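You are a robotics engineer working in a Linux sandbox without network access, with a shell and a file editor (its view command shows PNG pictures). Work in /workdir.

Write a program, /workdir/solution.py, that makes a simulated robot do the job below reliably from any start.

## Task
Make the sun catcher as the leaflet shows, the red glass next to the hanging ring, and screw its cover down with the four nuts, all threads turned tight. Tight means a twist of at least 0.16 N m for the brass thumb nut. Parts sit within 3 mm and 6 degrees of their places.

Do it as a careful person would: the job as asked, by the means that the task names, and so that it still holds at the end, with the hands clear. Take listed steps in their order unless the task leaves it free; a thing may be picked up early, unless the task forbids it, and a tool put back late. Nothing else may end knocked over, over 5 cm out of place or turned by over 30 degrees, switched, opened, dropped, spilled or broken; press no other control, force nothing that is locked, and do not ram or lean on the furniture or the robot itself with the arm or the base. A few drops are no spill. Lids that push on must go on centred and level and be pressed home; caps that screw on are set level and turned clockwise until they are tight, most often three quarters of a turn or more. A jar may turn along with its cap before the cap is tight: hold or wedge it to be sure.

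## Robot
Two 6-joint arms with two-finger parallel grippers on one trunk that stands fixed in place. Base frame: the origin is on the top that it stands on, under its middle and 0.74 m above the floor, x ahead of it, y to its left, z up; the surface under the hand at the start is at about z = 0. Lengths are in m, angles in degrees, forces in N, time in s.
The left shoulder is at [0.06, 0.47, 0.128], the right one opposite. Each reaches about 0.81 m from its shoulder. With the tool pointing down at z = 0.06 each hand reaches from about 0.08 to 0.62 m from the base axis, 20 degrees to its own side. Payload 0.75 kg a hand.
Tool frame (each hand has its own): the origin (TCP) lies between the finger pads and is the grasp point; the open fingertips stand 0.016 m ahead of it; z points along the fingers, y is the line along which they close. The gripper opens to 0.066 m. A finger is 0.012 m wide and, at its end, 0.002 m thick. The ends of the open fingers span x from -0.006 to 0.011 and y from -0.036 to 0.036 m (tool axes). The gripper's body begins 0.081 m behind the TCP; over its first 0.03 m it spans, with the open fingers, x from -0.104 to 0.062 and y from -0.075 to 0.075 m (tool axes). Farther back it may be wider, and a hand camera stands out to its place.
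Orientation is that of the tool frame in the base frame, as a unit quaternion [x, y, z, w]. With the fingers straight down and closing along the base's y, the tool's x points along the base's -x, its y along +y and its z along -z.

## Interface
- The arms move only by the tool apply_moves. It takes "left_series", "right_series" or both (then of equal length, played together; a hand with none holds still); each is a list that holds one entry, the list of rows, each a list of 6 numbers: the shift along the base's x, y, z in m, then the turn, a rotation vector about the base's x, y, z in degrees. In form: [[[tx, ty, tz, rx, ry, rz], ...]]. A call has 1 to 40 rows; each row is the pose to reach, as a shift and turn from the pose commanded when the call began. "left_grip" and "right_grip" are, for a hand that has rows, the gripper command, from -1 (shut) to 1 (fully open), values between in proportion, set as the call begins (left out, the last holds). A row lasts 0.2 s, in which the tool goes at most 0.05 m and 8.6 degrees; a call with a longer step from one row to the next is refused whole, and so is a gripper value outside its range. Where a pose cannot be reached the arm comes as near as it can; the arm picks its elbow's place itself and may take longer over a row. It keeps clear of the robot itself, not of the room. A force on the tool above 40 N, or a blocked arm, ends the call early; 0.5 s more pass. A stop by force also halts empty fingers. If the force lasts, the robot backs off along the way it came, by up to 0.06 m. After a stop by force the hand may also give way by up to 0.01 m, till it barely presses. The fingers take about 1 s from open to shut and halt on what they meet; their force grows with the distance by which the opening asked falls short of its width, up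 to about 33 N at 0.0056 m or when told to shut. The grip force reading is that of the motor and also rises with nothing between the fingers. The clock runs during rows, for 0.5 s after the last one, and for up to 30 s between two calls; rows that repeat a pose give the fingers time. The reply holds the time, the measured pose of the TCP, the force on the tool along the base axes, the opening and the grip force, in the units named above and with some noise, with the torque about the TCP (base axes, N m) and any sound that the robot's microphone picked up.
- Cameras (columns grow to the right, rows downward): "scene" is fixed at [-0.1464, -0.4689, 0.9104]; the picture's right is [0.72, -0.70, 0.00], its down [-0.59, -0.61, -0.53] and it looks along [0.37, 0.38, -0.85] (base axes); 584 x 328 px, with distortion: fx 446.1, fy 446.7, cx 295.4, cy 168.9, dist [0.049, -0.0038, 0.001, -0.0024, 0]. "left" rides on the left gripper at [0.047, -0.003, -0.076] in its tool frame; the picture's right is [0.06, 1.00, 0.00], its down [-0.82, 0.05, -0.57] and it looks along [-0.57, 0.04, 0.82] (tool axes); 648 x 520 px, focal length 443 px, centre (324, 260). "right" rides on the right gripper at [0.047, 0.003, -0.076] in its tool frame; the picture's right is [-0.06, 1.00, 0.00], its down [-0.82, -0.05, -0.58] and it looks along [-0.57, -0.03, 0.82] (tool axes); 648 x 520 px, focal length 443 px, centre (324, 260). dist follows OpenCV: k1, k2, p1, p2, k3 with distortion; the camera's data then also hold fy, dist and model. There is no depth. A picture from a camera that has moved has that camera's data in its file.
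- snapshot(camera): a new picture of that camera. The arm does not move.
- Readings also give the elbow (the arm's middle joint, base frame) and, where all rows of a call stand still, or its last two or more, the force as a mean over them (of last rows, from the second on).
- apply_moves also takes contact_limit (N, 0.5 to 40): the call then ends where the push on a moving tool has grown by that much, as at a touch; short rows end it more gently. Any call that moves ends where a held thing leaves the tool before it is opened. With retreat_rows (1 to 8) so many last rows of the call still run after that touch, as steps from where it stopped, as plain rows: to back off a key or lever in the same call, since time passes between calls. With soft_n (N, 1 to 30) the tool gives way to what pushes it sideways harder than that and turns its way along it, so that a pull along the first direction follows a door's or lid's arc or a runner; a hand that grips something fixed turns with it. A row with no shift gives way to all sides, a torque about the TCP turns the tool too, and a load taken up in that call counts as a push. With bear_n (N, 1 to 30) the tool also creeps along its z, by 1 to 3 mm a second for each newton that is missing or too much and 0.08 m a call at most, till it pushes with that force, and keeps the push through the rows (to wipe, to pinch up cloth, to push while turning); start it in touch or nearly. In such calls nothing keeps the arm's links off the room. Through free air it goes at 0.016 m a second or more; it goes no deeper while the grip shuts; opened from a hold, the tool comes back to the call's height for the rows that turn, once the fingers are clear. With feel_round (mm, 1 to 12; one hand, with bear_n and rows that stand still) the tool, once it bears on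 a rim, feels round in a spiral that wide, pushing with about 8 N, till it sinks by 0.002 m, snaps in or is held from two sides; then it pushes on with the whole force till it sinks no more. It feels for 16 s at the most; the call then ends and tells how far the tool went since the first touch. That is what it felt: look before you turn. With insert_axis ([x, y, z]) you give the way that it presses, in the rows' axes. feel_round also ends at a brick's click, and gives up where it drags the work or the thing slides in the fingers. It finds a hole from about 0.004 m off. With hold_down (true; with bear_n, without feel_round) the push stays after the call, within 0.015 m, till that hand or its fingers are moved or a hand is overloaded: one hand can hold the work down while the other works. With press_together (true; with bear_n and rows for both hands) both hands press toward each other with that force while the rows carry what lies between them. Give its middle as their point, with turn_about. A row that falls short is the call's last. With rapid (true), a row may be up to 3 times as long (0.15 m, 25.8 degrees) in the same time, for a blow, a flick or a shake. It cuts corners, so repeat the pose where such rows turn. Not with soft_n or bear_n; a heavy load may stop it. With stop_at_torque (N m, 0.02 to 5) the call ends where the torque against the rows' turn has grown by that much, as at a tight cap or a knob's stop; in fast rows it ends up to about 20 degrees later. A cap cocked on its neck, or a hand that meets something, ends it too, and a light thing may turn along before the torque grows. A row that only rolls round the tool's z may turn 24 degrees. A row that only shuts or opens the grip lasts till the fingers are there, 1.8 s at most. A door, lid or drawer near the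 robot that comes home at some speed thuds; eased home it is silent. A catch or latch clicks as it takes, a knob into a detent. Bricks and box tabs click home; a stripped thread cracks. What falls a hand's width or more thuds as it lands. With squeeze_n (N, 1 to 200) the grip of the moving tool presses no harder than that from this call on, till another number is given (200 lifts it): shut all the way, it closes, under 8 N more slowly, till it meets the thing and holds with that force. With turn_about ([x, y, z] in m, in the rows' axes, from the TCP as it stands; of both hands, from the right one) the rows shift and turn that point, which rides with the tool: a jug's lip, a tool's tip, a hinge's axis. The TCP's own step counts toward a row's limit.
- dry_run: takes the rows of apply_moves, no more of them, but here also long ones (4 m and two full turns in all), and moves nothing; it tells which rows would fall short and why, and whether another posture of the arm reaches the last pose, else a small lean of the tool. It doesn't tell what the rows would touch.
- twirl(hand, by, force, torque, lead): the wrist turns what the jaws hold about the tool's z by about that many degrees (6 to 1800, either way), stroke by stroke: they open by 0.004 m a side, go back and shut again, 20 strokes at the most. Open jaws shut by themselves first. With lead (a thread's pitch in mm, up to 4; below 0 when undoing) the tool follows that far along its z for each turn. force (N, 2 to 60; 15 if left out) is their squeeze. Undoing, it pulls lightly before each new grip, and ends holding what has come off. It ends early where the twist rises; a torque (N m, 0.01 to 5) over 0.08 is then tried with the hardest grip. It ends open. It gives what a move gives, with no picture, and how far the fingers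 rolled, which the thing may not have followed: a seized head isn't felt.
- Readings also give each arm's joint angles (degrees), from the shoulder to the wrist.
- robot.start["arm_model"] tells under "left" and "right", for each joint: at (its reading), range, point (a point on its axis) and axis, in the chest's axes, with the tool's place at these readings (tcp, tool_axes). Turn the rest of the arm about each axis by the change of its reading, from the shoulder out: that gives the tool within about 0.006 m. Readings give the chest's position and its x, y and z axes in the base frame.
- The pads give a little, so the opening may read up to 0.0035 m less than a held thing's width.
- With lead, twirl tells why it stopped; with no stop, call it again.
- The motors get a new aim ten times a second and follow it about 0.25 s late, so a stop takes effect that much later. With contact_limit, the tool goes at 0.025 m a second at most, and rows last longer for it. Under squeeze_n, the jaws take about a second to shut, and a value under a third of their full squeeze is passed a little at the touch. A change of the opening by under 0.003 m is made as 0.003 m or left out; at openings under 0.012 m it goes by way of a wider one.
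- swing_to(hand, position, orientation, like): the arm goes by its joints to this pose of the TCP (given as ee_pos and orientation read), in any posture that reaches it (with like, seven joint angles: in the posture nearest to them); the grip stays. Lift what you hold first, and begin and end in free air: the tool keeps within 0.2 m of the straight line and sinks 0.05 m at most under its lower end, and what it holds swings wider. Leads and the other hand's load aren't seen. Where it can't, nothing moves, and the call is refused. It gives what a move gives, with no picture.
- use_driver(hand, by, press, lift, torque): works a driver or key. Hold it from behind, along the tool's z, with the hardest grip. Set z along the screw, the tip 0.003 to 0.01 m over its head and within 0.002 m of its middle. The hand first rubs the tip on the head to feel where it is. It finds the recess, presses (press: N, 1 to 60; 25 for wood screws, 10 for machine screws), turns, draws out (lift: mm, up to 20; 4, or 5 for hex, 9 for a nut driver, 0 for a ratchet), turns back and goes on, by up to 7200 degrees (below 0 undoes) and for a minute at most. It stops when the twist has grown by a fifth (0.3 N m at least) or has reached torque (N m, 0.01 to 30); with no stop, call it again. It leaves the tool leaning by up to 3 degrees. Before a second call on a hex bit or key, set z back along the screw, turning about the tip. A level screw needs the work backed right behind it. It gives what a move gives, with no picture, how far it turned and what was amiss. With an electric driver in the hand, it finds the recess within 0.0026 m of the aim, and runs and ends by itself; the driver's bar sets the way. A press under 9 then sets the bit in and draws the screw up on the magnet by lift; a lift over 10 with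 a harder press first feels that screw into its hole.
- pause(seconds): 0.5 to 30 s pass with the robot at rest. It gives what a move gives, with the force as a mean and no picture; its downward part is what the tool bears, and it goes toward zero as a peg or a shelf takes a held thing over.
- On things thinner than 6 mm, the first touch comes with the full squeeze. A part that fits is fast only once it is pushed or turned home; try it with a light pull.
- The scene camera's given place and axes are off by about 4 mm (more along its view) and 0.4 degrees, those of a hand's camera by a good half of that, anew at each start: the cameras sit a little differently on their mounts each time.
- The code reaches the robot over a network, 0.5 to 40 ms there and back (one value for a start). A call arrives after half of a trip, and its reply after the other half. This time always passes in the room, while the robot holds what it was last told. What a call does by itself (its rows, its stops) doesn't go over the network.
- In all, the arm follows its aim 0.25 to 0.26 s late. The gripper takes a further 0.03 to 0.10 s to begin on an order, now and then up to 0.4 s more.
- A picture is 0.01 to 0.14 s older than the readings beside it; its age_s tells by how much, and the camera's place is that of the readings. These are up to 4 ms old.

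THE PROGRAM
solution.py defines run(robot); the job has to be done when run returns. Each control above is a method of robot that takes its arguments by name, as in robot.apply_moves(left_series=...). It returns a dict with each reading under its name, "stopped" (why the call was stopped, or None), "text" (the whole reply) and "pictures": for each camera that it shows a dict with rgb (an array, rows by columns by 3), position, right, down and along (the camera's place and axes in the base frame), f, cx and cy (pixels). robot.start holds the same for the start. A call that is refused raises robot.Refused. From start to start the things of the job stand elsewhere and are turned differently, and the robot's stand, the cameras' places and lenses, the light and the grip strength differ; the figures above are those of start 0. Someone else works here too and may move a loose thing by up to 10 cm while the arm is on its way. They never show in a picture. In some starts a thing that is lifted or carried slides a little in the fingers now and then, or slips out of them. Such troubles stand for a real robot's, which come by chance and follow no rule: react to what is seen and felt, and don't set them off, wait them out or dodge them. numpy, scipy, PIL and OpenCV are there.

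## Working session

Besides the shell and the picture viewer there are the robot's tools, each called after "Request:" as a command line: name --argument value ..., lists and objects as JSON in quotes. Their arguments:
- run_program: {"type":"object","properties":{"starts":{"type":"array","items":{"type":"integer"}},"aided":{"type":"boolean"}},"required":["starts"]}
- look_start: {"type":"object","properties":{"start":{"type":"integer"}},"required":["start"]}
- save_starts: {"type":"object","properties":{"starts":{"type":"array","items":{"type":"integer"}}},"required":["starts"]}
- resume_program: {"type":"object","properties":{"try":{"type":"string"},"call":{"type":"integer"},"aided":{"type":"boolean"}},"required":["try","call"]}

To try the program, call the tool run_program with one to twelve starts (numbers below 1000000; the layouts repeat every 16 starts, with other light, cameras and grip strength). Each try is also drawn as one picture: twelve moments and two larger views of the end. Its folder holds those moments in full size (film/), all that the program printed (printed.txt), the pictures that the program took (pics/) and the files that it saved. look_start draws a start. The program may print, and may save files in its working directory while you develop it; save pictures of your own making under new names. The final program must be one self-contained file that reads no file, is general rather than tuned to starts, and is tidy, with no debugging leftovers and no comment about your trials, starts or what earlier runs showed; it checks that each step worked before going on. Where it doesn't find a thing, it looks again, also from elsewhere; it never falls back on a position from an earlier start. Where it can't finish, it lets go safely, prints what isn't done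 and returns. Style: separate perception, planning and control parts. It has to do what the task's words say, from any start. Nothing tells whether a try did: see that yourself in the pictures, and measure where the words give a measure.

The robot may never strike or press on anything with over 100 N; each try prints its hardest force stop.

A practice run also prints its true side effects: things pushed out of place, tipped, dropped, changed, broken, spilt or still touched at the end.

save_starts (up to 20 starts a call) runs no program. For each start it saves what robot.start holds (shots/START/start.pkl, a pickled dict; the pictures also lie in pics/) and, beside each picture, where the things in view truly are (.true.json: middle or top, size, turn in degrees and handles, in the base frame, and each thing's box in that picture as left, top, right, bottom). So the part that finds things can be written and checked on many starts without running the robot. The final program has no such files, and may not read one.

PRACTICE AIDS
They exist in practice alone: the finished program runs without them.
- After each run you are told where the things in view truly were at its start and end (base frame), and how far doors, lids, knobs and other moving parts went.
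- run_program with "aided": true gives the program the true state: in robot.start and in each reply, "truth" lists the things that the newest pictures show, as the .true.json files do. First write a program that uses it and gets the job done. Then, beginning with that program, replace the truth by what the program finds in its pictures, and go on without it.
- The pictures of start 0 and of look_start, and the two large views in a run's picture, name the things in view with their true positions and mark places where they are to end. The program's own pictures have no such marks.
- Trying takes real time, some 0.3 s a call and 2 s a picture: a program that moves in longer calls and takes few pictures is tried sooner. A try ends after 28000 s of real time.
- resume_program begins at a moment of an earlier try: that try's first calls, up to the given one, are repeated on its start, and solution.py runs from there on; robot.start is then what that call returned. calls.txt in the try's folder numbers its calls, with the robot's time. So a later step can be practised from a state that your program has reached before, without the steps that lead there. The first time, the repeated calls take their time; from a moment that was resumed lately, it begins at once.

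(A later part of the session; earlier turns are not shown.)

```bash
cd /workdir; cat src/60_job.py
```

```text
# ======================================================================
# Control: the job, step by step
# ======================================================================

IN_HAND = np.r_[2 * MM, 3 * MM, 3 * MM, 5 * DEG, 4 * DEG, 3 * DEG]
TURN = 2 * np.pi
SNUG, TIGHT, AMPLY_TIGHT = 0.07, 0.16, 0.26  # twists in N m; much more would turn the whole frame
LOOSE_GAP = 0.3 * MM  # between a nut and the cover, till all four are on
NUT_OPENING = 2 * NUT_RADIUS + 20 * MM
STILL = np.r_[[2 * MM] * 3, [2 * DEG] * 3]

# The views that calibrate an arm: its turn from straight out, then the stance.
CALIBRATING = [(0, (0.12, 0.22, 0)), (0, (0.2, 0.1, -25)), (-70, (0.01, 0.1, 0)), (0, (0.0, 0.09, 0)),
               (0, (0.03, 0.15, 10)), (70, (0.01, 0.1, 0)), (130, (0.02, 0.12, 10))]


def shows_tight(twists):
    """Whether a run of twists has made a nut tight. Once the pads slip over its corners, the twist rises and falls."""
    over = np.flatnonzero(np.greater(twists, TIGHT))
    return max(twists) > AMPLY_TIGHT or len(over) > 1 and len(twists) - over[0] > 5


def easy_steps(twists):
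    """For how many of these steps a nut turned easily: till the twist was well over tight, or fell as the pads slipped."""
    peaks = np.maximum.accumulate(twists)
    firm = (peaks > 0.2) | (peaks > 0.13) & (peaks - twists > 0.06)
    return int(np.argmax(np.r_[firm, True]))


class Job:
    TRIES = 7

    def __init__(self, robot):
        self.robot = robot
        self.arms = [Arm(robot, "right"), Arm(robot, "left")]
        self.bench = Bench()
        self.planner = Planner(self.arms, self.bench)
        self.ready = False
        self.last_seen = None
        self.failed_grips = []
        self.gaps = {}
        self.tight = {}  # for each tight nut, its easy steps when it was last turned

    # ---- getting about and looking

    def park(self, arm):
        target = self.planner.parking(arm)
        if np.linalg.norm(arm.tool[:3, 3] - target[:3, 3]) > 0.04:
            arm.follow(self.planner.first_feasible(arm, [(None, [target])])[1])

    def give_way_to(self, arm):
        for other in self.arms:
            if other is not arm:
                self.park(other)

    def look(self, arm):
        view = arm.look()
        if self.ready and arm.load is None:
            self.bench.notice(view)
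        return view

    def look_at(self, arm, point, stances, unlike=(), facing=None):
        self.give_way_to(arm)
        arm.follow(self.planner.viewpoint(arm, point, stances, unlike, facing), opening=FULL_OPENING)
        return self.look(arm)

    def search(self, near):
        """Views of the table, from near outward, each with its arm and the point looked at."""
        for spot in [np.r_[near[:2], 0.0]] + self.planner.search_spots(near):
            arm = self.planner.arm_for(spot, empty=True)
            try:
                yield arm, spot, self.look_at(arm, spot, WIDE)
            except Trouble:
                continue

    def find_frame(self, near):
        """Find the frame anew, and how it is turned."""
        plate, offset = self.bench.top
        for arm, spot, view in self.search(near):
            fit = find_plate(plate, view, spot, FRAME_TOP + offset[2, 3], 0.14)
            views, evidence = [], np.zeros(8)
            while fit and fit.support > 0.7 and len(views) < 4:
                place = in_eighths(fit.place, views[-1][1]) if views else fit.place
                views.append((view, place))
                evidence += self.bench.turn_evidence(view, place @ inverse(offset))
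                if len(views) > 1 and np.diff(np.sort(evidence))[-1] > 0.35:
                    self.bench.frame = place @ inverse(offset) @ level_pose((0, 0, 0), evidence.argmax() * EIGHTH)
                    return
                try:
                    view = self.look_at(arm, place[:3, 3], NEAR + WIDE, [seen for seen, _ in views[1:]])
                except Trouble:
                    break
                fit = find_plate(plate, view, place[:3, 3], FRAME_TOP + offset[2, 3], 0.06)
        raise Trouble("the frame is nowhere to be seen")

    # ---- getting ready

    def calibrate(self, arm):
        """Fit the arm's calibration to views of the frame; return the frame and the views."""
        middle = self.bench.frame[:3, 3]
        out = np.arctan2(*(middle - arm.kin.shoulder)[1::-1])
        views, sightings = [], []
        for turn, stance in CALIBRATING:
            try:
                view = self.look_at(arm, middle, [stance], facing=out + turn * DEG * np.sign(arm.kin.shoulder[1]))
            except Trouble:
                continue
            fit = find_plate(FRAME, view, middle, FRAME_TOP, 0.06)
            if fit and fit.support > 0.75:
                views.append(view)
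                sightings.append((view.q, view.to_camera @ in_eighths(fit.place, self.bench.frame)))
        if len(views) < 4:
            raise Trouble(f"the {arm.side} camera saw the frame too seldom")
        frame = arm.model.fit(sightings)
        if frame is None:
            raise Trouble(f"the {arm.side} camera's views of the frame disagree")
        return frame, views

    def get_ready(self):
        """Find the frame, calibrate both arms on it, and look the table over."""
        for arm in self.arms:
            self.park(arm)
        self.find_frame(np.array([0.3, 0.0, 0.0]) if self.bench.frame is None else self.bench.frame[:3, 3])
        frames, views = zip(*(self.calibrate(arm) for arm in self.arms))
        frame = link([arm.model for arm in self.arms], frames)
        if frame is None:
            raise Trouble("the two cameras disagree on where the frame is")
        everything = sum(views, [])
        for view in everything:
            view.update()
        evidence = sum(ring_evidence(view, frame) for view in everything)
        self.bench.frame = frame @ level_pose((0, 0, 0), evidence.argmax() * EIGHTH)
        self.bench.leaflet = locate_leaflet(everything)
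        for arm, own in zip(self.arms[::-1], views[::-1]):
            self.bench.learn_table(own)
            for x, y in ((0.4, 0.24), (0.24, 0.26), (0.08, 0.25), (0.14, 0.06)):
                try:
                    everything.append(self.look_at(arm, np.array([x, y * np.sign(arm.kin.shoulder[1]), 0.0]), WIDE))
                except Trouble:
                    continue
        self.bench.leaflet = locate_leaflet(everything)
        for view in everything:
            self.bench.notice(view)
        self.ready = True
        return True

    # ---- finding and taking a part

    def examine(self, arm, kind, position):
        """The pose of the part that seems to lie at position, from close by; or None."""
        solid, views = SOLIDS[kind], []
        for _ in range(3):
            views.append(self.look_at(arm, position, CLOSE, views))
            blob = nearest_blob(views[-1], solid, position, 0.04)
            if blob is None and len(views) == 1:
                continue
            position = position if blob is None else blob.position
            if len(views) > 1:
                fit = find_solid(solid, views, position, 0.03)
                if fit is None or fit.support < 0.45:
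                    return None
                if credit(kind, views, fit) > (0.84 if len(views) == 2 else 0.7):
                    break
        else:
            return None
        if kind != "brass":
            return fit.place
        if fit.position[2] > COVER_TOP and not any(self.bench.track(view) for view in views):
            self.find_frame(fit.position)
        return attitude_of_nut(views, fit.place)

    def examine_cover(self, arm, position):
        """The pose of the cover, with its holes on the odd spokes and its x axis between the rails; or None."""
        views, places = [], []
        for stances in (WIDE, NEAR, NEAR, NEAR):
            views.append(self.look_at(arm, position, stances, views[1:]))
            fit = find_plate(COVER, views[-1], position, COVER_STORED_TOP, 0.08)
            if fit is None or fit.support < 0.7:
                return None
            places.append(in_eighths(fit.place, places[0]) if places else fit.place)
            position = fit.position
            holes = sum(map(hole_evidence, views, places))
            if len(views) > 1 and abs(holes) > 1.0:
                places = [place @ level_pose((0, 0, 0), EIGHTH * (holes < 0)) for place in places]
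                return places[-1] @ level_pose((0, 0, 0), 2 * EIGHTH * (sum(map(rail_evidence, views, places)) < 0))
        return None

    def best_lead(self, kind, near, tried):
        """The most promising lead. The frame's wood passes for brass or glass, so leads on it come last unless a part was lost."""
        leads = [lead for lead in self.bench.leads if lead.kind == kind and lead.position[0] > -0.03
                 and all(flat_distance(lead.position, old) > 0.025 for old in tried)
                 and min(self.planner.stretch(arm, lead.position) for arm in self.arms) < 0.62]
        return min(leads, default=None, key=lambda lead: flat_distance(lead.position, near) + 0.6 * lead.doubt
                   + (self.last_seen is None and self.bench.on_frame(lead.position)))

    def seek(self, slot):
        """Find a loose part for the slot; return the arm that should take it and its pose."""
        goal, tried = self.bench.position(slot), []
        near = goal if self.last_seen is None else self.last_seen
        searching = None
        while True:
            lead = self.best_lead(slot.kind, near, tried)
            if lead is None:
                searching = searching or self.search(tried[0] if tried else near)
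                if next(searching, None) is None:
                    raise Trouble("no such part is to be seen")
                continue
            tried.append(lead.position)
            arm = self.planner.arm_for(lead.position, goal)
            try:
                place = self.examine_cover(arm, lead.position) if slot == COVER_SLOT else self.examine(arm, slot.kind, lead.position)
            except Trouble:
                place = None
            self.bench.forget(slot.kind, lead.position)
            if place is None:
                continue
            seat = self.bench.seat_of(slot.kind, place)
            if seat is None:
                self.bench.add_lead(Lead(slot.kind, place[:3, 3], 0.0))
                return arm, place
            if seat not in self.bench.done:
                self.bench.done.append(seat)
                self.gaps.setdefault(seat, THREAD_LENGTH)
                raise Trouble(f"{seat} is there already")

    def take(self, arm, slot, lying):
        """Grip the part, lift it, and see how it sits in the fingers."""
        part, places = PARTS[slot.kind], [self.bench.frame @ place for place in slot.places]
        self.last_seen = lying[:3, 3]
        arm.grip(part.grips[0].width + part.spare)
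        grip, route = self.planner.grasp(arm, part, lying, places, self.failed_grips)
        arm.follow(route, opening=grip.width + part.spare)
        fit = refit(part.shape, [arm.look()], lying, STILL, around((3, 0, 0, 0, 0, 0), (0, 3, 0, 0, 0, 0)))
        if fit.support < 0.55:
            raise Trouble("the part is no longer where it was")
        self.failed_grips.append(grip)
        self.close_on(arm, fit.place @ grip.tool, grip.width, part.spare)
        self.failed_grips.pop()
        arm.load = Load(part, inverse(arm.tool) @ fit.place, fit.place)
        self.bench.forget(slot.kind, fit.position)
        arm.move(self.planner.raised(shifted(arm.tool, 0.02 * UP), arm.load), step=0.015, free=False)
        if slot != COVER_SLOT:
            self.check_load(arm, arm.look())

    @staticmethod
    def close_on(arm, target, width, spare):
        """Bring the open fingers to target and shut them on something of this width."""
        arm.settle(target @ pose((0, 0, -12 * MM)), np.array([1.5, 2.0, 2.5]) * MM, step=0.01)
        arm.settle(target, np.array([1.2, 2.0, 1.3]) * MM, tries=2, step=0.006, free=False)
        short = -apply(inverse(target), arm.tool[:3, 3])[2]
        if short > 4.5 * MM:
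            raise Trouble("the fingers do not get down beside the part")
        if short > 1.5 * MM:
            arm.move(target @ pose((0, 0, -short - 0.5 * MM)), free=False)
        arm.grip(0.0)
        if abs(arm.opening - width) > 6 * MM:
            arm.grip(width + spare)
            raise Trouble("the fingers did not close on the part's faces")

    def check_load(self, arm, view):
        """See how the load sits in the fingers now."""
        load = arm.load
        if not arm.holds:
            raise Trouble("the part has left the fingers")
        turns = [(0, 0, 0, 0, 0, 3)] if load.part.kind == "cover" else [(0, 0, 0, 9, 0, 0), (0, 0, 0, 0, 7, 0)]
        starts = around((3, 0, 0, 0, 0, 0), (0, 3, 0, 0, 0, 0), (0, 0, 3, 0, 0, 0), *turns)
        fit = refit(load.part.shape, [view], arm.tool @ load.held, IN_HAND, starts, arm.hulls(view))
        if fit.support < 0.55:
            raise Trouble("the part is not seen in the fingers as it should be")
        load.held = inverse(arm.tool) @ fit.place

    def set_down(self, arm, goal):
        """Put the load on bare table, as nearly upright as may be, where the arm that suits goal can take it."""
        load = arm.load
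        self.give_way_to(arm)
        for places in self.planner.resting_places(arm, goal):
            try:
                place, route = self.planner.placing(arm, places)
            except Trouble:
                continue
            arm.follow(route)
            arm.move(shifted(place, 6 * MM * UP) @ inverse(load.held), step=0.015, free=False)
            arm.press(rows=6, bear_n=2, insert_axis=[0, 0, -1])
            arm.let_go(load.part.spare)
            self.last_seen = place[:3, 3]
            self.bench.add_lead(Lead(load.part.kind, place[:3, 3], 0.0))
            return
        raise Trouble("there is no bare place to put the part down")

    # ---- bringing a part to its slot

    def observe(self, arm, watcher):
        """See through the watcher's camera where the load and the frame are; False if the frame is not there."""
        view = watcher.look()
        self.check_load(arm, view)
        return self.bench.track(view, [arm.load.corners(arm.tool)] + arm.hulls(view))

    def offset(self, arm, place):
        """The step from a place on the frame to the load."""
        return difference(arm.tool @ arm.load.held, self.bench.frame @ place)

    def hover(self, arm, place, height, **options):
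        arm.move(shifted(self.bench.frame @ place, height * UP) @ inverse(arm.load.held), **options)

    def bring(self, arm, slot, watcher):
        """Carry the load to above its slot; return its place in the frame's axes, or None if it cannot go in from this hold."""
        for _ in range(3):
            if not arm.load.fits:
                return None
            if watcher is arm:
                self.give_way_to(arm)
            elif not self.bench.track(watcher.look()):
                self.watch_frame(watcher)
            try:
                place, route = self.planner.placing(arm, [self.bench.frame @ place for place in slot.places])
            except Trouble:
                return None
            place = inverse(self.bench.frame) @ place
            arm.follow(route)
            if self.observe(arm, watcher):
                return place
            self.find_frame(self.bench.frame[:3, 3])
        raise Trouble("the frame does not stay in sight")

    def line_up(self, arm, watcher, place, height):
        """Hold the load this high above its place, as exactly as the arm allows."""
        size = np.linalg.norm(arm.load.part.shape.corners[:, :2], axis=1).max()
        for tolerance in np.array([0.8, 0.9, 1.0, 1.2, 1.4, 1.6]) * MM:
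            self.hover(arm, place, height, step=0.012)
            if not self.observe(arm, watcher):
                raise Trouble("the frame is no longer where it was")
            off = self.offset(arm, place)
            if np.hypot(np.linalg.norm(off[:2]), off[5] * size) < tolerance and off[2] < height + 4 * MM:
                return

    def enter(self, arm, watcher, place, rim):
        """Lower the load past the rim or the studs' tops, which it meets this high above its place."""
        for _ in range(3):
            self.line_up(arm, watcher, place, rim + 3 * MM)
            self.hover(arm, place, rim - 5 * MM, step=0.004, free=False)
            if self.offset(arm, place)[2] > rim - 2.5 * MM:
                arm.press(bear_n=6, feel_round=4, insert_axis=[0, 0, -1])
            off = self.offset(arm, place)
            if off[2] < rim - 2.5 * MM and np.linalg.norm(off[:2]) < 4.5 * MM:
                return
            arm.rise(22 * MM)
        raise Trouble("it does not go in")

    def confirm(self, slot, arm=None):
        """Whether the slot's part is seen in its place, if need be from other sides. arm is one that is there."""
        views, noes = [], 0
        while noes < 3 and len(views) < 5:
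            position = self.bench.position(slot)
            if views or arm is None:
                arm = arm or self.planner.arm_for(position)
                views.append(self.look_at(arm, position, NEAR if slot == COVER_SLOT else CLOSE, views))
            else:
                views.append(arm.look())
            if self.bench.track(views[-1]):
                verdict = self.bench.sits(views[-1], slot)
                if verdict:
                    return True
                noes += verdict is not None
            elif len(views) == 2:
                self.find_frame(self.bench.frame[:3, 3])
        self.bench.done.remove(slot)
        self.last_seen = self.bench.position(slot)
        self.bench.add_lead(Lead(slot.kind, self.last_seen, 0.0))
        return False

    def fetch(self, slot):
        """Bring a part to above the slot, by way of the table if it needs righting, another grip or the other hand."""
        for _ in range(6):
            arm, lying = self.seek(slot)
            self.take(arm, slot, lying)
            place = self.bring(arm, slot, arm)
            if place is not None:
                return arm, place
            self.set_down(arm, self.bench.position(slot))
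        raise Trouble("neither hand reaches its place")

    def seat_glass(self, slot):
        arm, place = self.fetch(slot)
        self.enter(arm, arm, place, FRAME_TOP - POCKET_FLOOR)
        arm.sink(self.offset(arm, place)[2])
        arm.let_go()
        return arm

    def watch_frame(self, watcher):
        """Point a camera at the frame from beside it."""
        for _ in range(2):
            if self.bench.track(self.look_at(watcher, self.bench.frame[:3, 3], ASIDE)):
                return
            self.find_frame(self.bench.frame[:3, 3])
        raise Trouble("the frame does not stay in sight")

    def lay_cover(self, slot):
        """The cover hides the frame from the hand that holds it, so the other hand watches."""
        arm, lying = self.seek(slot)
        watcher = next(other for other in self.arms if other is not arm)
        self.watch_frame(watcher)
        self.take(arm, slot, lying)
        place = self.bring(arm, slot, watcher)
        if place is None:
            raise Trouble("the hand does not reach the frame with it")
        self.enter(arm, watcher, place, STUD_TOP - POCKET_FLOOR - GLASS_HEIGHT)
        arm.sink(self.offset(arm, place)[2] - 3 * MM)
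        arm.let_go(12 * MM)
        return arm

    def start_nut(self, slot):
        """Slide a nut down its stud and give it the first turn."""
        arm, place = self.fetch(slot)
        self.enter(arm, arm, place, NUT_HEIGHT)
        arm.sink(self.offset(arm, place)[2] - THREAD_LENGTH + 1 * MM)
        start = arm.wrist
        arm.roll(self.planner.spare_roll(arm), 8 * DEG, 1.5 * MM, stop_at_torque=SNUG)
        self.gaps[slot] = THREAD_LENGTH - (arm.wrist - start) / TURN * THREAD_PITCH
        self.leave_nut(arm, 35 * MM)
        return arm

    def put(self, slot):
        """Put the slot's part in, unless it is there already; True if it is then seen in its place."""
        arm = None
        if slot not in self.bench.done:
            arm = {"cover": self.lay_cover, "brass": self.start_nut}.get(slot.kind, self.seat_glass)(slot)
            self.bench.done.append(slot)
        return self.confirm(slot, arm)

    def check_glass(self):
        """Look all the glass over once more before it is covered."""
        arm = self.planner.arm_for(self.bench.frame[:3, 3])
        doubtful, views = list(GLASS_SLOTS), []
        while doubtful and len(views) < 2:
            views.append(self.look_at(arm, self.bench.frame[:3, 3], NEAR, views))
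            if self.bench.track(views[-1]):
                doubtful = [slot for slot in doubtful if not self.bench.sits(views[-1], slot)]
        for slot in doubtful:
            self.persist(self.put, slot)
        return True

    # ---- turning the nuts

    def go_to_nut(self, slot, span):
        """Bring a hand above the nut; return the arm and the wrist angles between which it can turn there."""
        seat = self.bench.position(slot)
        there = [arm for arm in self.arms if flat_distance(arm.tool[:3, 3], seat) < 0.015]
        first = there[0] if there else self.planner.arm_for(seat)
        for arm in sorted(self.arms, key=lambda arm: arm is not first):
            self.give_way_to(arm)
            try:
                (low, high), route = self.planner.sweep(arm, seat, span)
            except Trouble:
                continue
            if not (arm in there and low - 10 * DEG < arm.wrist < high + 10 * DEG):
                arm.follow(route, opening=NUT_OPENING)
            return arm, low, high
        raise Trouble("neither hand finds a way round the nut")

    def sight_nut(self, arm, slot):
        view = arm.look()
        self.bench.track(view)
        nut = self.bench.nut_on_stud(view, slot)
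        if nut is None:
            self.find_frame(self.bench.frame[:3, 3])
            self.persist(self.put, slot)
            raise Trouble("the nut was not where it was expected")
        return nut

    def grip_nut(self, arm, slot, pad):
        """Come down round the nut and grip it, with it at pad along the tool's x; return its gap as seen."""
        nut = self.sight_nut(arm, slot)
        seat = self.bench.position(slot)
        target = self.planner.astride(np.r_[nut[:2], seat[2]], arm.tool) @ pose((-pad, 0, 0))
        if flat_distance(arm.tool[:3, 3], target[:3, 3]) > 6 * MM:
            arm.settle(shifted(target, 0.02 * UP), np.array([2.0, 2.0, 3.0]) * MM, step=0.01)
        arm.settle(target, np.array([0.8, 0.8, 1.3]) * MM, tries=3, step=0.006)
        arm.grip(0.0)
        if abs(arm.opening - 2 * NUT_RADIUS) > 4 * MM:
            arm.grip(NUT_OPENING)
            raise Trouble("the fingers did not close on the nut")
        return nut[2] - seat[2]

    @staticmethod
    def leave_nut(arm, height=28 * MM):
        arm.let_go(NUT_OPENING - arm.opening, height)

    def stroke(self, arm, slot, start, by):
        """Turn the nut from this wrist angle on; return its gap as seen before, and whether it came to bear."""
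        arm.wind(start)
        gap = self.grip_nut(arm, slot, 1 * MM)
        start = arm.wrist
        bears = arm.roll(by, 10 * DEG, by / TURN * THREAD_PITCH, stop_at_torque=SNUG)
        self.gaps[slot] -= (arm.wrist - start) / TURN * THREAD_PITCH
        self.leave_nut(arm)
        return gap, bears

    def run_down(self, slot):
        """Spin the nut down to just above the cover, which one nut alone would lever up.

        The count of turns tells the gap; the camera only shows when the nut has fallen far behind that count.
        """
        arm, low, high = self.go_to_nut(slot, TURN)
        lags, stops = [0.0], 0
        for _ in range(int(10 * TURN / (high - low))):
            expected = self.gaps[slot]
            rest = (expected - LOOSE_GAP) / THREAD_PITCH * TURN
            if rest < 45 * DEG or stops > 1:
                return True
            gap, bears = self.stroke(arm, slot, low, min(rest, high - low))
            stops = stops + 1 if bears else 0
            lags.append(gap - expected)
            if min(lags[-2:]) > 3.5 * MM:
                self.gaps[slot] += min(lags[-2:]) - 1.5 * MM
                lags.append(0.0)
        raise Trouble("the nut does not go down its thread")

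    def tighten(self, slot):
        """Turn the nut with the hardest grip until the twist shows that it is tight."""
        self.tight.pop(slot, None)
        arm, low, high = self.go_to_nut(slot, 195 * DEG)
        twists = []
        for _ in range(6):
            arm.wind(low)
            arm.feel_friction()
            self.grip_nut(arm, slot, PAD_MIDDLE)
            for twist in arm.twists(high):
                twists.append(twist)
                if shows_tight(twists):
                    self.tight[slot] = easy_steps(twists)
                    break
            self.leave_nut(arm)
            if slot in self.tight:
                return True
        raise Trouble(f"the twist stays under {max(twists, default=0.0):.2f} N m")

    def tighten_all(self):
        """Go over the nuts crosswise, and again until none has been eased by tightening the others."""
        for rounds in range(1, 8):
            for slot in NUT_SLOTS:
                self.persist(self.tighten, slot)
            if rounds >= 3 and max(self.tight.values()) < 3:
                break

    # ---- keeping at it

    def recover(self):
        """After trouble: bring the fingers clear, put down what they hold and look for what they lost."""
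        for arm in self.arms:
            lost = arm.load is not None and not arm.holds
            if lost:
                self.last_seen = (arm.tool @ arm.load.held)[:3, 3] * [1, 1, 0]
                self.bench.add_lead(Lead(arm.load.part.kind, self.last_seen + 0.012 * UP, 0.7))
                arm.load = None
            if arm.load is None and arm.squeeze > 10:
                arm.grip(arm.opening + 8 * MM)
            if self.planner.raised(arm.tool, arm.load)[2, 3] > arm.tool[2, 3] + 0.01:
                arm.rise(0.045)
            if lost:
                self.look_at(arm, self.last_seen, NEAR + WIDE)
        for arm in self.arms:
            if arm.load:
                self.set_down(arm, self.bench.frame[:3, 3])

    def persist(self, step, *slot):
        """Try a step until it reports success."""
        name = step.__name__.replace("_", " ") + "".join(f" {each}" for each in slot)
        self.last_seen, self.failed_grips = None, []
        for _ in range(self.TRIES):
            try:
                if any(arm.load for arm in self.arms):
                    self.recover()
                if step(*slot):
                    return
                print(f"{name}: it is not seen in its place")
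            except Trouble as trouble:
                print(f"{name}: {trouble}")
                with contextlib.suppress(Trouble):
                    self.recover()
        raise GivingUp(name)

    def carry_out(self):
        self.persist(self.get_ready)
        for slot in GLASS_SLOTS:
            self.persist(self.put, slot)
        self.persist(self.check_glass)
        self.persist(self.put, COVER_SLOT)
        for slot in NUT_SLOTS:
            self.persist(self.put, slot)
            self.persist(self.run_down, slot)
        self.tighten_all()

    def stand_clear(self):
        """Leave nothing in the fingers, and both hands away from the work."""
        with contextlib.suppress(Trouble):
            self.recover()
        for arm in self.arms:
            with contextlib.suppress(Trouble):
                if arm.load:
                    arm.press(rows=30, bear_n=2, insert_axis=[0, 0, -1])
                    arm.let_go()
                self.park(arm)

    def report(self):
        missing = [f"{slot} is not in place" for slot in [*GLASS_SLOTS, COVER_SLOT, *NUT_SLOTS] if slot not in self.bench.done]
        loose = [f"{slot} is not tight" for slot in NUT_SLOTS if slot in self.bench.done and slot not in self.tight]
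        print("Not done: " + "; ".join(missing + loose) if missing or loose else "The sun catcher is assembled and its nuts are tight.")


def run(robot):
    job = Job(robot)
    try:
        job.carry_out()
    except GivingUp as step:
        print(f"Giving up at this step: {step}")
    finally:
        job.stand_clear()
        job.report()
```

```bash
cd /workdir; cat src/35_bench.py; cat dev/data.py; cat dev/fake.py; cat dev/x_trace.py
```

```text
@dataclass
class Lead:
    """A place where a loose part of some kind was seen."""

    kind: str
    position: np.ndarray
    doubt: float


class Bench:
    """What is known about the things on the table."""

    CELL = 0.01
    GRID = np.stack(np.meshgrid(np.arange(0.0, 0.55, CELL), np.arange(-0.45, 0.451, CELL), 0.0), axis=-1)[:, :, 0]
    TRACKING = np.r_[3 * MM, 3 * MM, 0.4 * MM, 0.12 * DEG, 0.12 * DEG, 1 * DEG]

    def __init__(self):
        self.frame = None
        self.leaflet = None
        self.done = []
        self.leads = []
        self.table_shade = {}
        self.bare = np.full(self.GRID.shape[:2], 0.45)

    # ---- the frame and what is on it

    @property
    def top(self):
        """The plate that shows on top of the work, and its pose in the frame's axes."""
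        if COVER_SLOT in self.done:
            return COVER, COVER_SLOT.places[0]
        return frame_with([slot.number for slot in self.done]), np.eye(4)

    def position(self, slot):
        return (self.frame @ slot.places[0])[:3, 3]

    def hull(self, slot):
        corners = apply(self.frame @ slot.places[0], SEATED[slot.kind].corners)
        return np.r_[corners, corners + THREAD_LENGTH * UP] if slot.kind == "brass" else corners

    def track(self, view, occluders=()):
        """Follow the frame from where it was; False if it is not seen there."""
        plate, offset = self.top
        occluders = list(occluders) + [self.hull(slot) for slot in self.done if slot.kind == "brass"]
        prior = level_pose(np.r_[self.frame[:2, 3], FRAME_TOP], yaw_of(self.frame)) @ offset
        for shifts in (np.zeros((1, 3)), circle(8 * MM, 6)):
            fits = [fit_pose(plate, [view], shifted(self.frame @ offset, shift), self.TRACKING, reaches, occluders, shifted(prior, shift))
                    for shift in shifts for reaches in ((6, 3, 2), (22, 15, 10, 6, 3, 2))]
            fit = max(fits, key=lambda fit: fit.count)
            if fit.support > 0.55 and fit.count > 50 and abs(fit.position[2] - prior[2, 3]) < 5 * MM and tilt_of(fit.place) < 2 * DEG:
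                self.frame = fit.place @ inverse(offset)
                return True
        return False

    def turn_evidence(self, view, frame):
        """For each of the eight spokes, how much speaks for the ring being there: its brass, and the colours of the glass."""
        evidence = ring_evidence(view, frame)
        for k, slot in itertools.product(range(8), self.done):
            if slot.kind in WEDGES:
                wedge = frame @ level_pose((0, 0, 0), k * EIGHTH) @ slot.places[0]
                pixels = view.project(apply(wedge, circle(5 * MM, 6, GLASS_HEIGHT / 2)))[None]
                free = sample(view.fingers, pixels, cv2.INTER_NEAREST, 1) == 0
                evidence[k] += 0.6 * np.mean(free * PAINTS[slot.kind].likeness(sample(view.hsv, pixels)))
        return evidence

    def seat_of(self, kind, place):
        """The slot in which a part with this pose sits and is to stay, or None."""
        slots = NUT_SLOTS if kind == "brass" else [slot for slot in self.done if slot.kind == kind]
        near = (slot for slot in slots if np.all(np.abs(self.position(slot) - place[:3, 3]) < [5 * MM, 5 * MM, 11 * MM]))
        return next(near, None) if tilt_of(place) < 45 * DEG else None

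    def on_frame(self, position):
        return flat_distance(position, self.frame[:3, 3]) < RING_CIRCLE + RING_RADIUS

    def sits(self, view, slot):
        """Whether the view shows the slot's part in its place; None if it hardly shows that place."""
        if slot.kind == "brass":
            return self.nut_on_stud(view, slot) is not None
        if slot == COVER_SLOT:
            cover = fit_pose(COVER, [view], self.frame @ slot.places[0], FREE, (5, 3, 2))
            return cover.support > 0.7 and abs(cover.position[2] - COVER_TOP) < 2.5 * MM and tilt_of(cover.place) < 2.5 * DEG
        shape, place = SEATED[slot.kind], self.frame @ slot.places[0]
        nearer = [other for other in self.done if other != slot and other.kind != "cover"
                  and flat_distance(self.position(other), view.eye) < flat_distance(place[:3, 3], view.eye)]
        occluders = [self.hull(other) for other in nearer]
        snug = fit_pose(shape, [view], place, np.r_[[0.5 * MM] * 3, 0.3 * DEG, 0.3 * DEG, 1 * DEG], (7, 4, 3, 2), occluders)
        if snug.in_sight < 0.5:
            return None
        pixels = view.project(apply(snug.place, circle(7.5 * MM, 12, shape.corners[:, 2].max())))[None]
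        painted = np.mean(shape.paint.likeness(sample(view.hsv, pixels)) > 0.3)
        away = inverse(place) @ snug.place
        return snug.support > 0.55 and painted > 0.3 and np.linalg.norm(away[:3, 3]) < 2.5 * MM and tilt_of(away) < 5 * DEG

    def nut_on_stud(self, view, slot):
        """The middle of the nut that the view shows on the slot's stud, right way up; or None."""
        guess = shifted(self.frame @ slot.places[0], THREAD_LENGTH / 2 * UP)
        spread = np.r_[2 * MM, 2 * MM, 4 * MM, [1 * DEG] * 3]
        fit = refit(SOLIDS["brass"], [view], guess, spread, around((3, 0, 0, 0, 0, 0), (0, 3, 0, 0, 0, 0), (0, 0, 3, 0, 0, 0)))
        there = fit.support > 0.5 and fit.in_sight > 0.5 and flat_distance(fit.position, guess[:3, 3]) < 5 * MM
        return fit.position if there and not shows_collar(view, fit.place) else None

    # ---- loose parts and bare table

    def explained(self, view):
        """The mask of the studs, the ring and the parts that are in their places."""
        hulls = [self.hull(slot) for slot in self.done if slot.kind != "cover"]
        hulls.append(apply(self.frame, circle(RING_RADIUS, 8) + heading(0) * RING_CIRCLE))
        for stud in circle(STUD_CIRCLE, 4, phase=EIGHTH):
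            hulls.append(apply(self.frame, stud + np.r_[circle(STUD_RADIUS, 4), circle(STUD_RADIUS, 4, STUD_TOP - FRAME_TOP)]))
        mask = np.zeros_like(view.fingers)
        for hull in hulls:
            view.fill(mask, hull, 2)
        return mask

    def on_leaflet(self, position):
        if self.leaflet is None:
            return False
        x, y, _ = apply(inverse(self.leaflet), position)
        return x > -5 * MM and abs(y) < LEAFLET_WIDTH / 2 + 0.5 * x

    def notice(self, view):
        """Note the loose parts and the bare table that an empty hand's view shows."""
        explained = self.explained(view)
        for kind, solid in SOLIDS.items():
            for blob in find_blobs(view, solid):
                column, row = blob.pixel.astype(int)
                if blob.doubt < 1.0 and not explained[row, column] and not self.on_leaflet(blob.position):
                    self.add_lead(Lead(kind, blob.position, blob.doubt))
        for blob in find_blobs(view, COVER, COVER_STORED_TOP):
            if blob.doubt < 1.0 and not self.on_frame(blob.position) and not self.on_leaflet(blob.position):
                self.add_lead(Lead("cover", blob.position, blob.doubt))
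        seen = shades(view, self.GRID.reshape(-1, 3)).reshape(self.GRID.shape)
        off = np.linalg.norm(seen - self.table_shade[view.model], axis=-1)
        self.bare = np.where(np.isnan(off), self.bare, 0.7 * self.bare + 0.3 * (off < 0.055))

    def add_lead(self, lead):
        same = [old for old in self.leads if old.kind == lead.kind and flat_distance(old.position, lead.position) < 0.025]
        if all(lead.doubt < old.doubt + 0.15 for old in same):
            self.forget(lead.kind, lead.position, 0.025)
            self.leads.append(lead)

    def forget(self, kind, position, radius=0.03):
        self.leads = [lead for lead in self.leads if lead.kind != kind or flat_distance(lead.position, position) >= radius]

    def learn_table(self, views):
        """Take the table's colour, as this camera sees it, from round the frame."""
        points = np.r_[self.frame[:2, 3], 0.0] + circle(PLATE_RADIUS + 0.02, 60)
        self.table_shade[views[0].model] = np.nanmedian(np.concatenate([shades(view, points) for view in views]), axis=0)

    def bare_spots(self):
        """Places on the table, and how far round each it looks bare."""
        radii = cv2.distanceTransform((self.bare > 0.5).astype(np.uint8), cv2.DIST_L2, 5) * self.CELL
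        return self.GRID.reshape(-1, 3), radii.ravel()
import sys;sys.path.insert(0,'/workdir/dev')
from lib import *
import pickle,time
np.set_printoptions(linewidth=200,suppress=True,precision=2)
U=np.array([1e3]*3+[1/DEG]*3)
class Run:
    def __init__(s,name):
        s.name=name;s.st,s.log=pickle.load(open(f'/workdir/runs/{name}/log.pkl','rb'))
        s.kin={a:Kinematics(s.st,a) for a in('left','right')}
        s.cal={a:Calibration(s.kin[a],s.st['pictures'][a],a) for a in s.kin}
        s.entries=[e for e in s.log if e['kind']=='view']
        s.truth={}
        for e in s.entries:
            for t in e['truth'] or []: s.truth[(t['name'],tuple(t['centre']))]=t
    def view(s,e,logged=False):
        p=dict(e['picture']);p['rgb']=cv2.imread(f"/workdir/runs/{s.name}/pics/{p['file']}")[...,::-1]
        c=s.cal[e['side']]
        if logged:
            import copy;c=copy.copy(c);c.values=e['values'];c.fitted=bool(np.any(e['values']))
        v=View(p,c,e['q'],e['opening']);v.file=p['file'];v.entry=e;return v
    def views(s,side=None,tag=None,logged=False): return [s.view(e,logged) for e in s.entries if side in(None,e['side']) and tag in(None,e['tag'])]
    def byfile(s,n): return [s.view(e,True) for e in s.entries if int(e['picture']['file'].split('_')[0])==n][0]
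    def things(s,word): return [t for k,t in s.truth.items() if word in k[0]]
def draw(view,items,sc=2,mask=True,crop=None):
    im=cv2.resize(view.rgb[...,::-1].astype(np.uint8),None,fx=sc,fy=sc,interpolation=cv2.INTER_CUBIC)
    P=lambda X:np.round(((view.project(X)+.5)*sc-.5)*16).clip(-1e6,1e6).astype(np.int32)
    for shape,place in items:
        E=shape.edges(apply(inverse(place),view.eye)) if hasattr(shape,'edges') else shape
        cv2.polylines(im,list(P(apply(place,E))),False,(255,255,0),1,cv2.LINE_AA,4)
    if mask:
        cs,_=cv2.findContours(view.fingers,cv2.RETR_LIST,cv2.CHAIN_APPROX_SIMPLE)
        cv2.polylines(im,[(c*sc).astype(np.int32) for c in cs],True,(255,0,255),1)
    if crop is not None:
        (u,v),r=crop;im=cv2.getRectSubPix(im,(int(2*r*sc),int(2*r*sc)),(float(u*sc),float(v*sc)))
    cv2.putText(im,view.file[:-4],(4,14),0,.45,(255,0,255),1)
    return im
def montage(path,ims,cols):
    h=max(i.shape[0] for i in ims);w=max(i.shape[1] for i in ims);rows=-(-len(ims)//cols);c=np.zeros((rows*h,cols*w,3),np.uint8)
    for k,i in enumerate(ims): c[k//cols*h:k//cols*h+i.shape[0],k%cols*w:k%cols*w+i.shape[1]]=i
    cv2.imwrite(path,c)
SETS=['008_start3','009_start1','009_start2','009_start4','009_start5']
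import sys;sys.path.insert(0,'/workdir/dev')
from data import *
import glob
class Fake:
    class Refused(Exception): pass
    def __init__(s,start): s.start=start
    def dry_run(s,**k): return {'text':''}
def job_at(run,n=None):
    st,log=pickle.load(open(f'/workdir/runs/{run}/log.pkl','rb'))
    ns=sorted(int(f.split('_')[-1][:-4]) for f in glob.glob(f'/workdir/runs/{run}/state_*.pkl'))
    n=max(x for x in ns if n is None or x<=n);S=pickle.load(open(f'/workdir/runs/{run}/state_{n}.pkl','rb'))
    job=Job(Fake(st));job.ready=True
    for a,d,sh in zip(job.arms,S['arms'],S['shade']):
        a.model.values=d.pop('values');a.model.fitted=True;vars(a.slack).update(d.pop('slack_'));vars(a).update(d);job.bench.table_shade[a.model]=sh
    vars(job.bench).update(S['bench']);job.bench.leads=[Lead(**l) for l in S['leads']];job.bench.done=[Slot(*x) for x in S['done']]
    return job
# ---- tracing of the job
U=np.array([1e3]*3+[1/DEG]*3)
_T=open('trace.txt','w');_depth=[0]
def _calls(): return [e for e in LOG if e['kind']=='call']
def tr(*a):
    c=next((e for e in reversed(LOG) if e['kind']=='call' and 'clock' in e['reply']),None)
    print('%4d %6.1f %s'%((c['n'],c['reply']['clock'],'  '*_depth[0]) if c else (0,0,'')),*a,file=_T,flush=True)
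def fmt(x):
    if isinstance(x,Arm): return x.side[0].upper()
    if isinstance(x,Slot): return '%s%d'%(x.kind,x.number)
    if isinstance(x,View): return '#'+getattr(x,'file','?').split('_')[0]
    if isinstance(x,Fit): return 'fit(%s s%.2f v%.2f n%d)'%(fmt(x.place),x.support,x.in_sight,x.count)
    if isinstance(x,np.ndarray):
        if x.shape==(4,4): return '[%.0f %.0f %.0f y%.0f t%.0f]'%(*(x[:3,3]*1e3),yaw_of(x)/DEG,tilt_of(x)/DEG)
        if x.shape==(3,): return '(%.0f %.0f %.0f)'%tuple(x*1e3)
        if x.shape==(6,): return '<%.1f %.1f %.1f|%.1f %.1f %.1f>'%tuple(x*U)
        return ''
    if isinstance(x,tuple) or isinstance(x,list) and x and isinstance(x[0],View): return ' '.join(fmt(y) for y in x)
    if isinstance(x,float): return '%.3f'%x
    if isinstance(x,(str,bool,np.bool_,int)) or x is None: return str(x)
    return ''
def wrap_in(owner,name,nest=False,post=None,args=slice(None)):
    get=(lambda:owner[name]) if isinstance(owner,dict) else (lambda:getattr(owner,name))
    try: f=get()
    except (KeyError,AttributeError): return
    def g(*a,**k):
        head=name+' '+' '.join(s for s in map(fmt,a[args]) if s)
        if nest: tr(head);_depth[0]+=1
        t=_tm.process_time()
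        try: r=f(*a,**k)
        except Trouble as e:
            _depth[0]-=nest;tr('!!',name,e);raise
        _depth[0]-=nest;t=_tm.process_time()-t
        x=post(r,*a,**k) if post else fmt(r)
        if not nest or x not in('None',''): tr(('=' if nest else head+' ->'),x,'cpu%.1f'%t if t>1.5 and not nest else '')
        return r
    g.__name__=name
    if isinstance(owner,dict): owner[name]=g
    else: setattr(owner,name,g)
for n in('get_ready','find_frame','calibrate','seek','examine','take','set_down','bring','confirm','seat_glass','recover','lay_cover','examine_cover','watch_frame','enter','start_nut','run_down','make_snug','tighten','check_glass','inspect'): wrap_in(Job,n,True)
wrap_in(Job,'offset',args=slice(1,2))
wrap_in(globals(),'attitude_of_nut',args=slice(0,0))
wrap_in(Planner,'resting_attitude',args=slice(0,0))
_st=shows_tight
def shows_tight(t):
    r=_st(t)
    if r or len(t)%13==0: tr('twists',' '.join('%.2f'%x for x in t),r,_truth())
    return r
[wrap_in(globals(),n,args=slice(0,1),post=lambda r,*a:'%.2f'%r) for n in('hole_evidence','rail_evidence')]
wrap_in(Bench,'sits')
wrap_in(Job,'grip_nut',args=slice(0,0),post=lambda r,j,a,s,*_:'h %.1f exp %.1f frame %s'%(r*1e3,j.gaps[s]*1e3,fmt(j.bench.frame)))
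def _truth():
    T=next((e['truth'] for e in reversed(LOG) if e['kind']=='view'),None) or []
    return ' '.join('%s %s y%.0f t%s'%(t['name'][-3:],(np.array(t['centre'])*1e3).round().astype(int),t['yaw'],t['tilt']) for t in T if 'nut' in t['name'] and t['centre'][2]>.025 or 'cover' in t['name'])
_roll0=Arm.roll
wrap_in(Arm,'roll',args=slice(0,0),post=lambda r,a,by,*_,**k:'%.0f %s q6 %.0f tw %.2f gf %.0f %s %s'%(by/DEG,r,a.wrist/DEG,a.twist,a.reply[a.side+'_grip_force'],' | '.join(extra(a.reply))[-150:],_truth() if k or a.opening<.03 else ''))
_roll1=Arm.roll
Arm.roll=lambda s,by,*a,**k:(_roll0 if by==s.TWIST_STEP else _roll1)(s,by,*a,**k)
for n in('find_solid','find_plate'): wrap_in(globals(),n,args=slice(1,2))
wrap_in(globals(),'link');wrap_in(globals(),'locate_leaflet',args=slice(0,0))
wrap_in(globals(),'refit',args=slice(1,2),post=lambda r,sh,v,g,*a,**k:'%s s%.2f v%.2f'%(fmt(np.r_[(inverse(g)@r.place)[:3,3],rotation_vector(inverse(g)@r.place)]),r.support,r.in_sight))
wrap_in(Calibration,'fit',post=lambda r,*a:fmt(r))
wrap_in(Arm,'press',post=lambda r,a,*_,**k:'%s F%s'%(' | '.join(extra(a.reply))[-260:].replace('the right tool went since the first touch','').replace('the left tool went since the first touch',''),a.force.round(0)))
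wrap_in(Arm,'grip',post=lambda r,a,*_,**k:'%.1f'%(a.opening*1e3))
wrap_in(Arm,'settle',post=lambda r,a,t,*_,**k:'%s %s'%(r,(apply(inverse(t),a.tool[:3,3])*1e3).round(1)),args=slice(0,1))
def _grasp(r,pl,arm,part,lying,places,failed):
    g=r[0].tool;z=g[:3,2];T=lying@g
    return 'w %.0f pitch %.0f '%(r[0].width*1e3,np.arccos(-T[2,2])/DEG*np.sign(T[2,0]))+'lean %.0f room %.0f stretch %.0f stops %d'%(np.arccos(-z[2])/DEG,pl.room(T)*1e3,pl.stretch(arm,T[:3,3])*1e3,len(r[1]))
wrap_in(Planner,'grasp',post=_grasp,args=slice(1,2))
_track=Bench.track
def _track2(self,view,*a):
    f=self.frame;r=_track(self,view,*a);d=difference(self.frame,f)
    if not r or np.abs(d*U).max()>1.5: tr('track',fmt(view),r,fmt(d))
    return r
Bench.track=_track2
_can=Arm.can_follow
def _can2(self,p):
    r=_can(self,p)
    if not r: tr('dry run refused',LOG[-1]['reply']['text'][:110].replace('\n',' '))
    return r
Arm.can_follow=_can2
_persist=Job.persist
def _persist2(self,step,*slot):
    _persist(self,step,*slot)
    n=_calls()[-1]['n'];r=self.robot
    plain=lambda o,skip=():{k:v for k,v in vars(o).items() if k not in skip}
    B=plain(self.bench,('table_shade','leads','done'))
    _pk.dump(dict(arms=[dict(plain(a,('robot','kin','model','slack','reply')),values=a.model.values,slack_=plain(a.slack)) for a in self.arms],bench=B,
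        shade=[self.bench.table_shade[a.model] for a in self.arms],leads=[plain(l) for l in self.bench.leads],done=[(x.kind,x.number) for x in self.bench.done],gaps={k.number:v for k,v in self.gaps.items()}),open('state_%d.pkl'%n,'wb'))
    tr('DONE',*map(fmt,slot),'state',n,fmt(self.bench.frame))
Job.persist=_persist2

def restore(robot,run_dir,n):
    robot.start=_pk.load(open('/workdir/runs/%s/log.pkl'%run_dir,'rb'))[0];S=_pk.load(open('/workdir/runs/%s/state_%d.pkl'%(run_dir,n),'rb'))
    job=Job(robot);robot.n=n;job.ready=True
    for a,d,sh in zip(job.arms,S['arms'],S['shade']):
        a.model.values=d.pop('values');a.model.fitted=True;vars(a.slack).update(d.pop('slack_'));vars(a).update(d);job.bench.table_shade[a.model]=sh
    vars(job.bench).update(S['bench']);job.bench.leads=[Lead(**l) for l in S['leads']];job.bench.done=[Slot(*x) for x in S['done']]
    job.gaps={Slot('brass',k):v for k,v in S.get('gaps',{}).items()}
    return job
_refit=refit
def refit(shape,views,guess,spread,starts,occluders=()):
    r=_refit(shape,views,guess,spread,starts,occluders);note('fit',files=[v.file for v in views],guess=guess,place=r.place,shape=[k for k,p in PARTS.items() if p.shape is shape]);return r
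```

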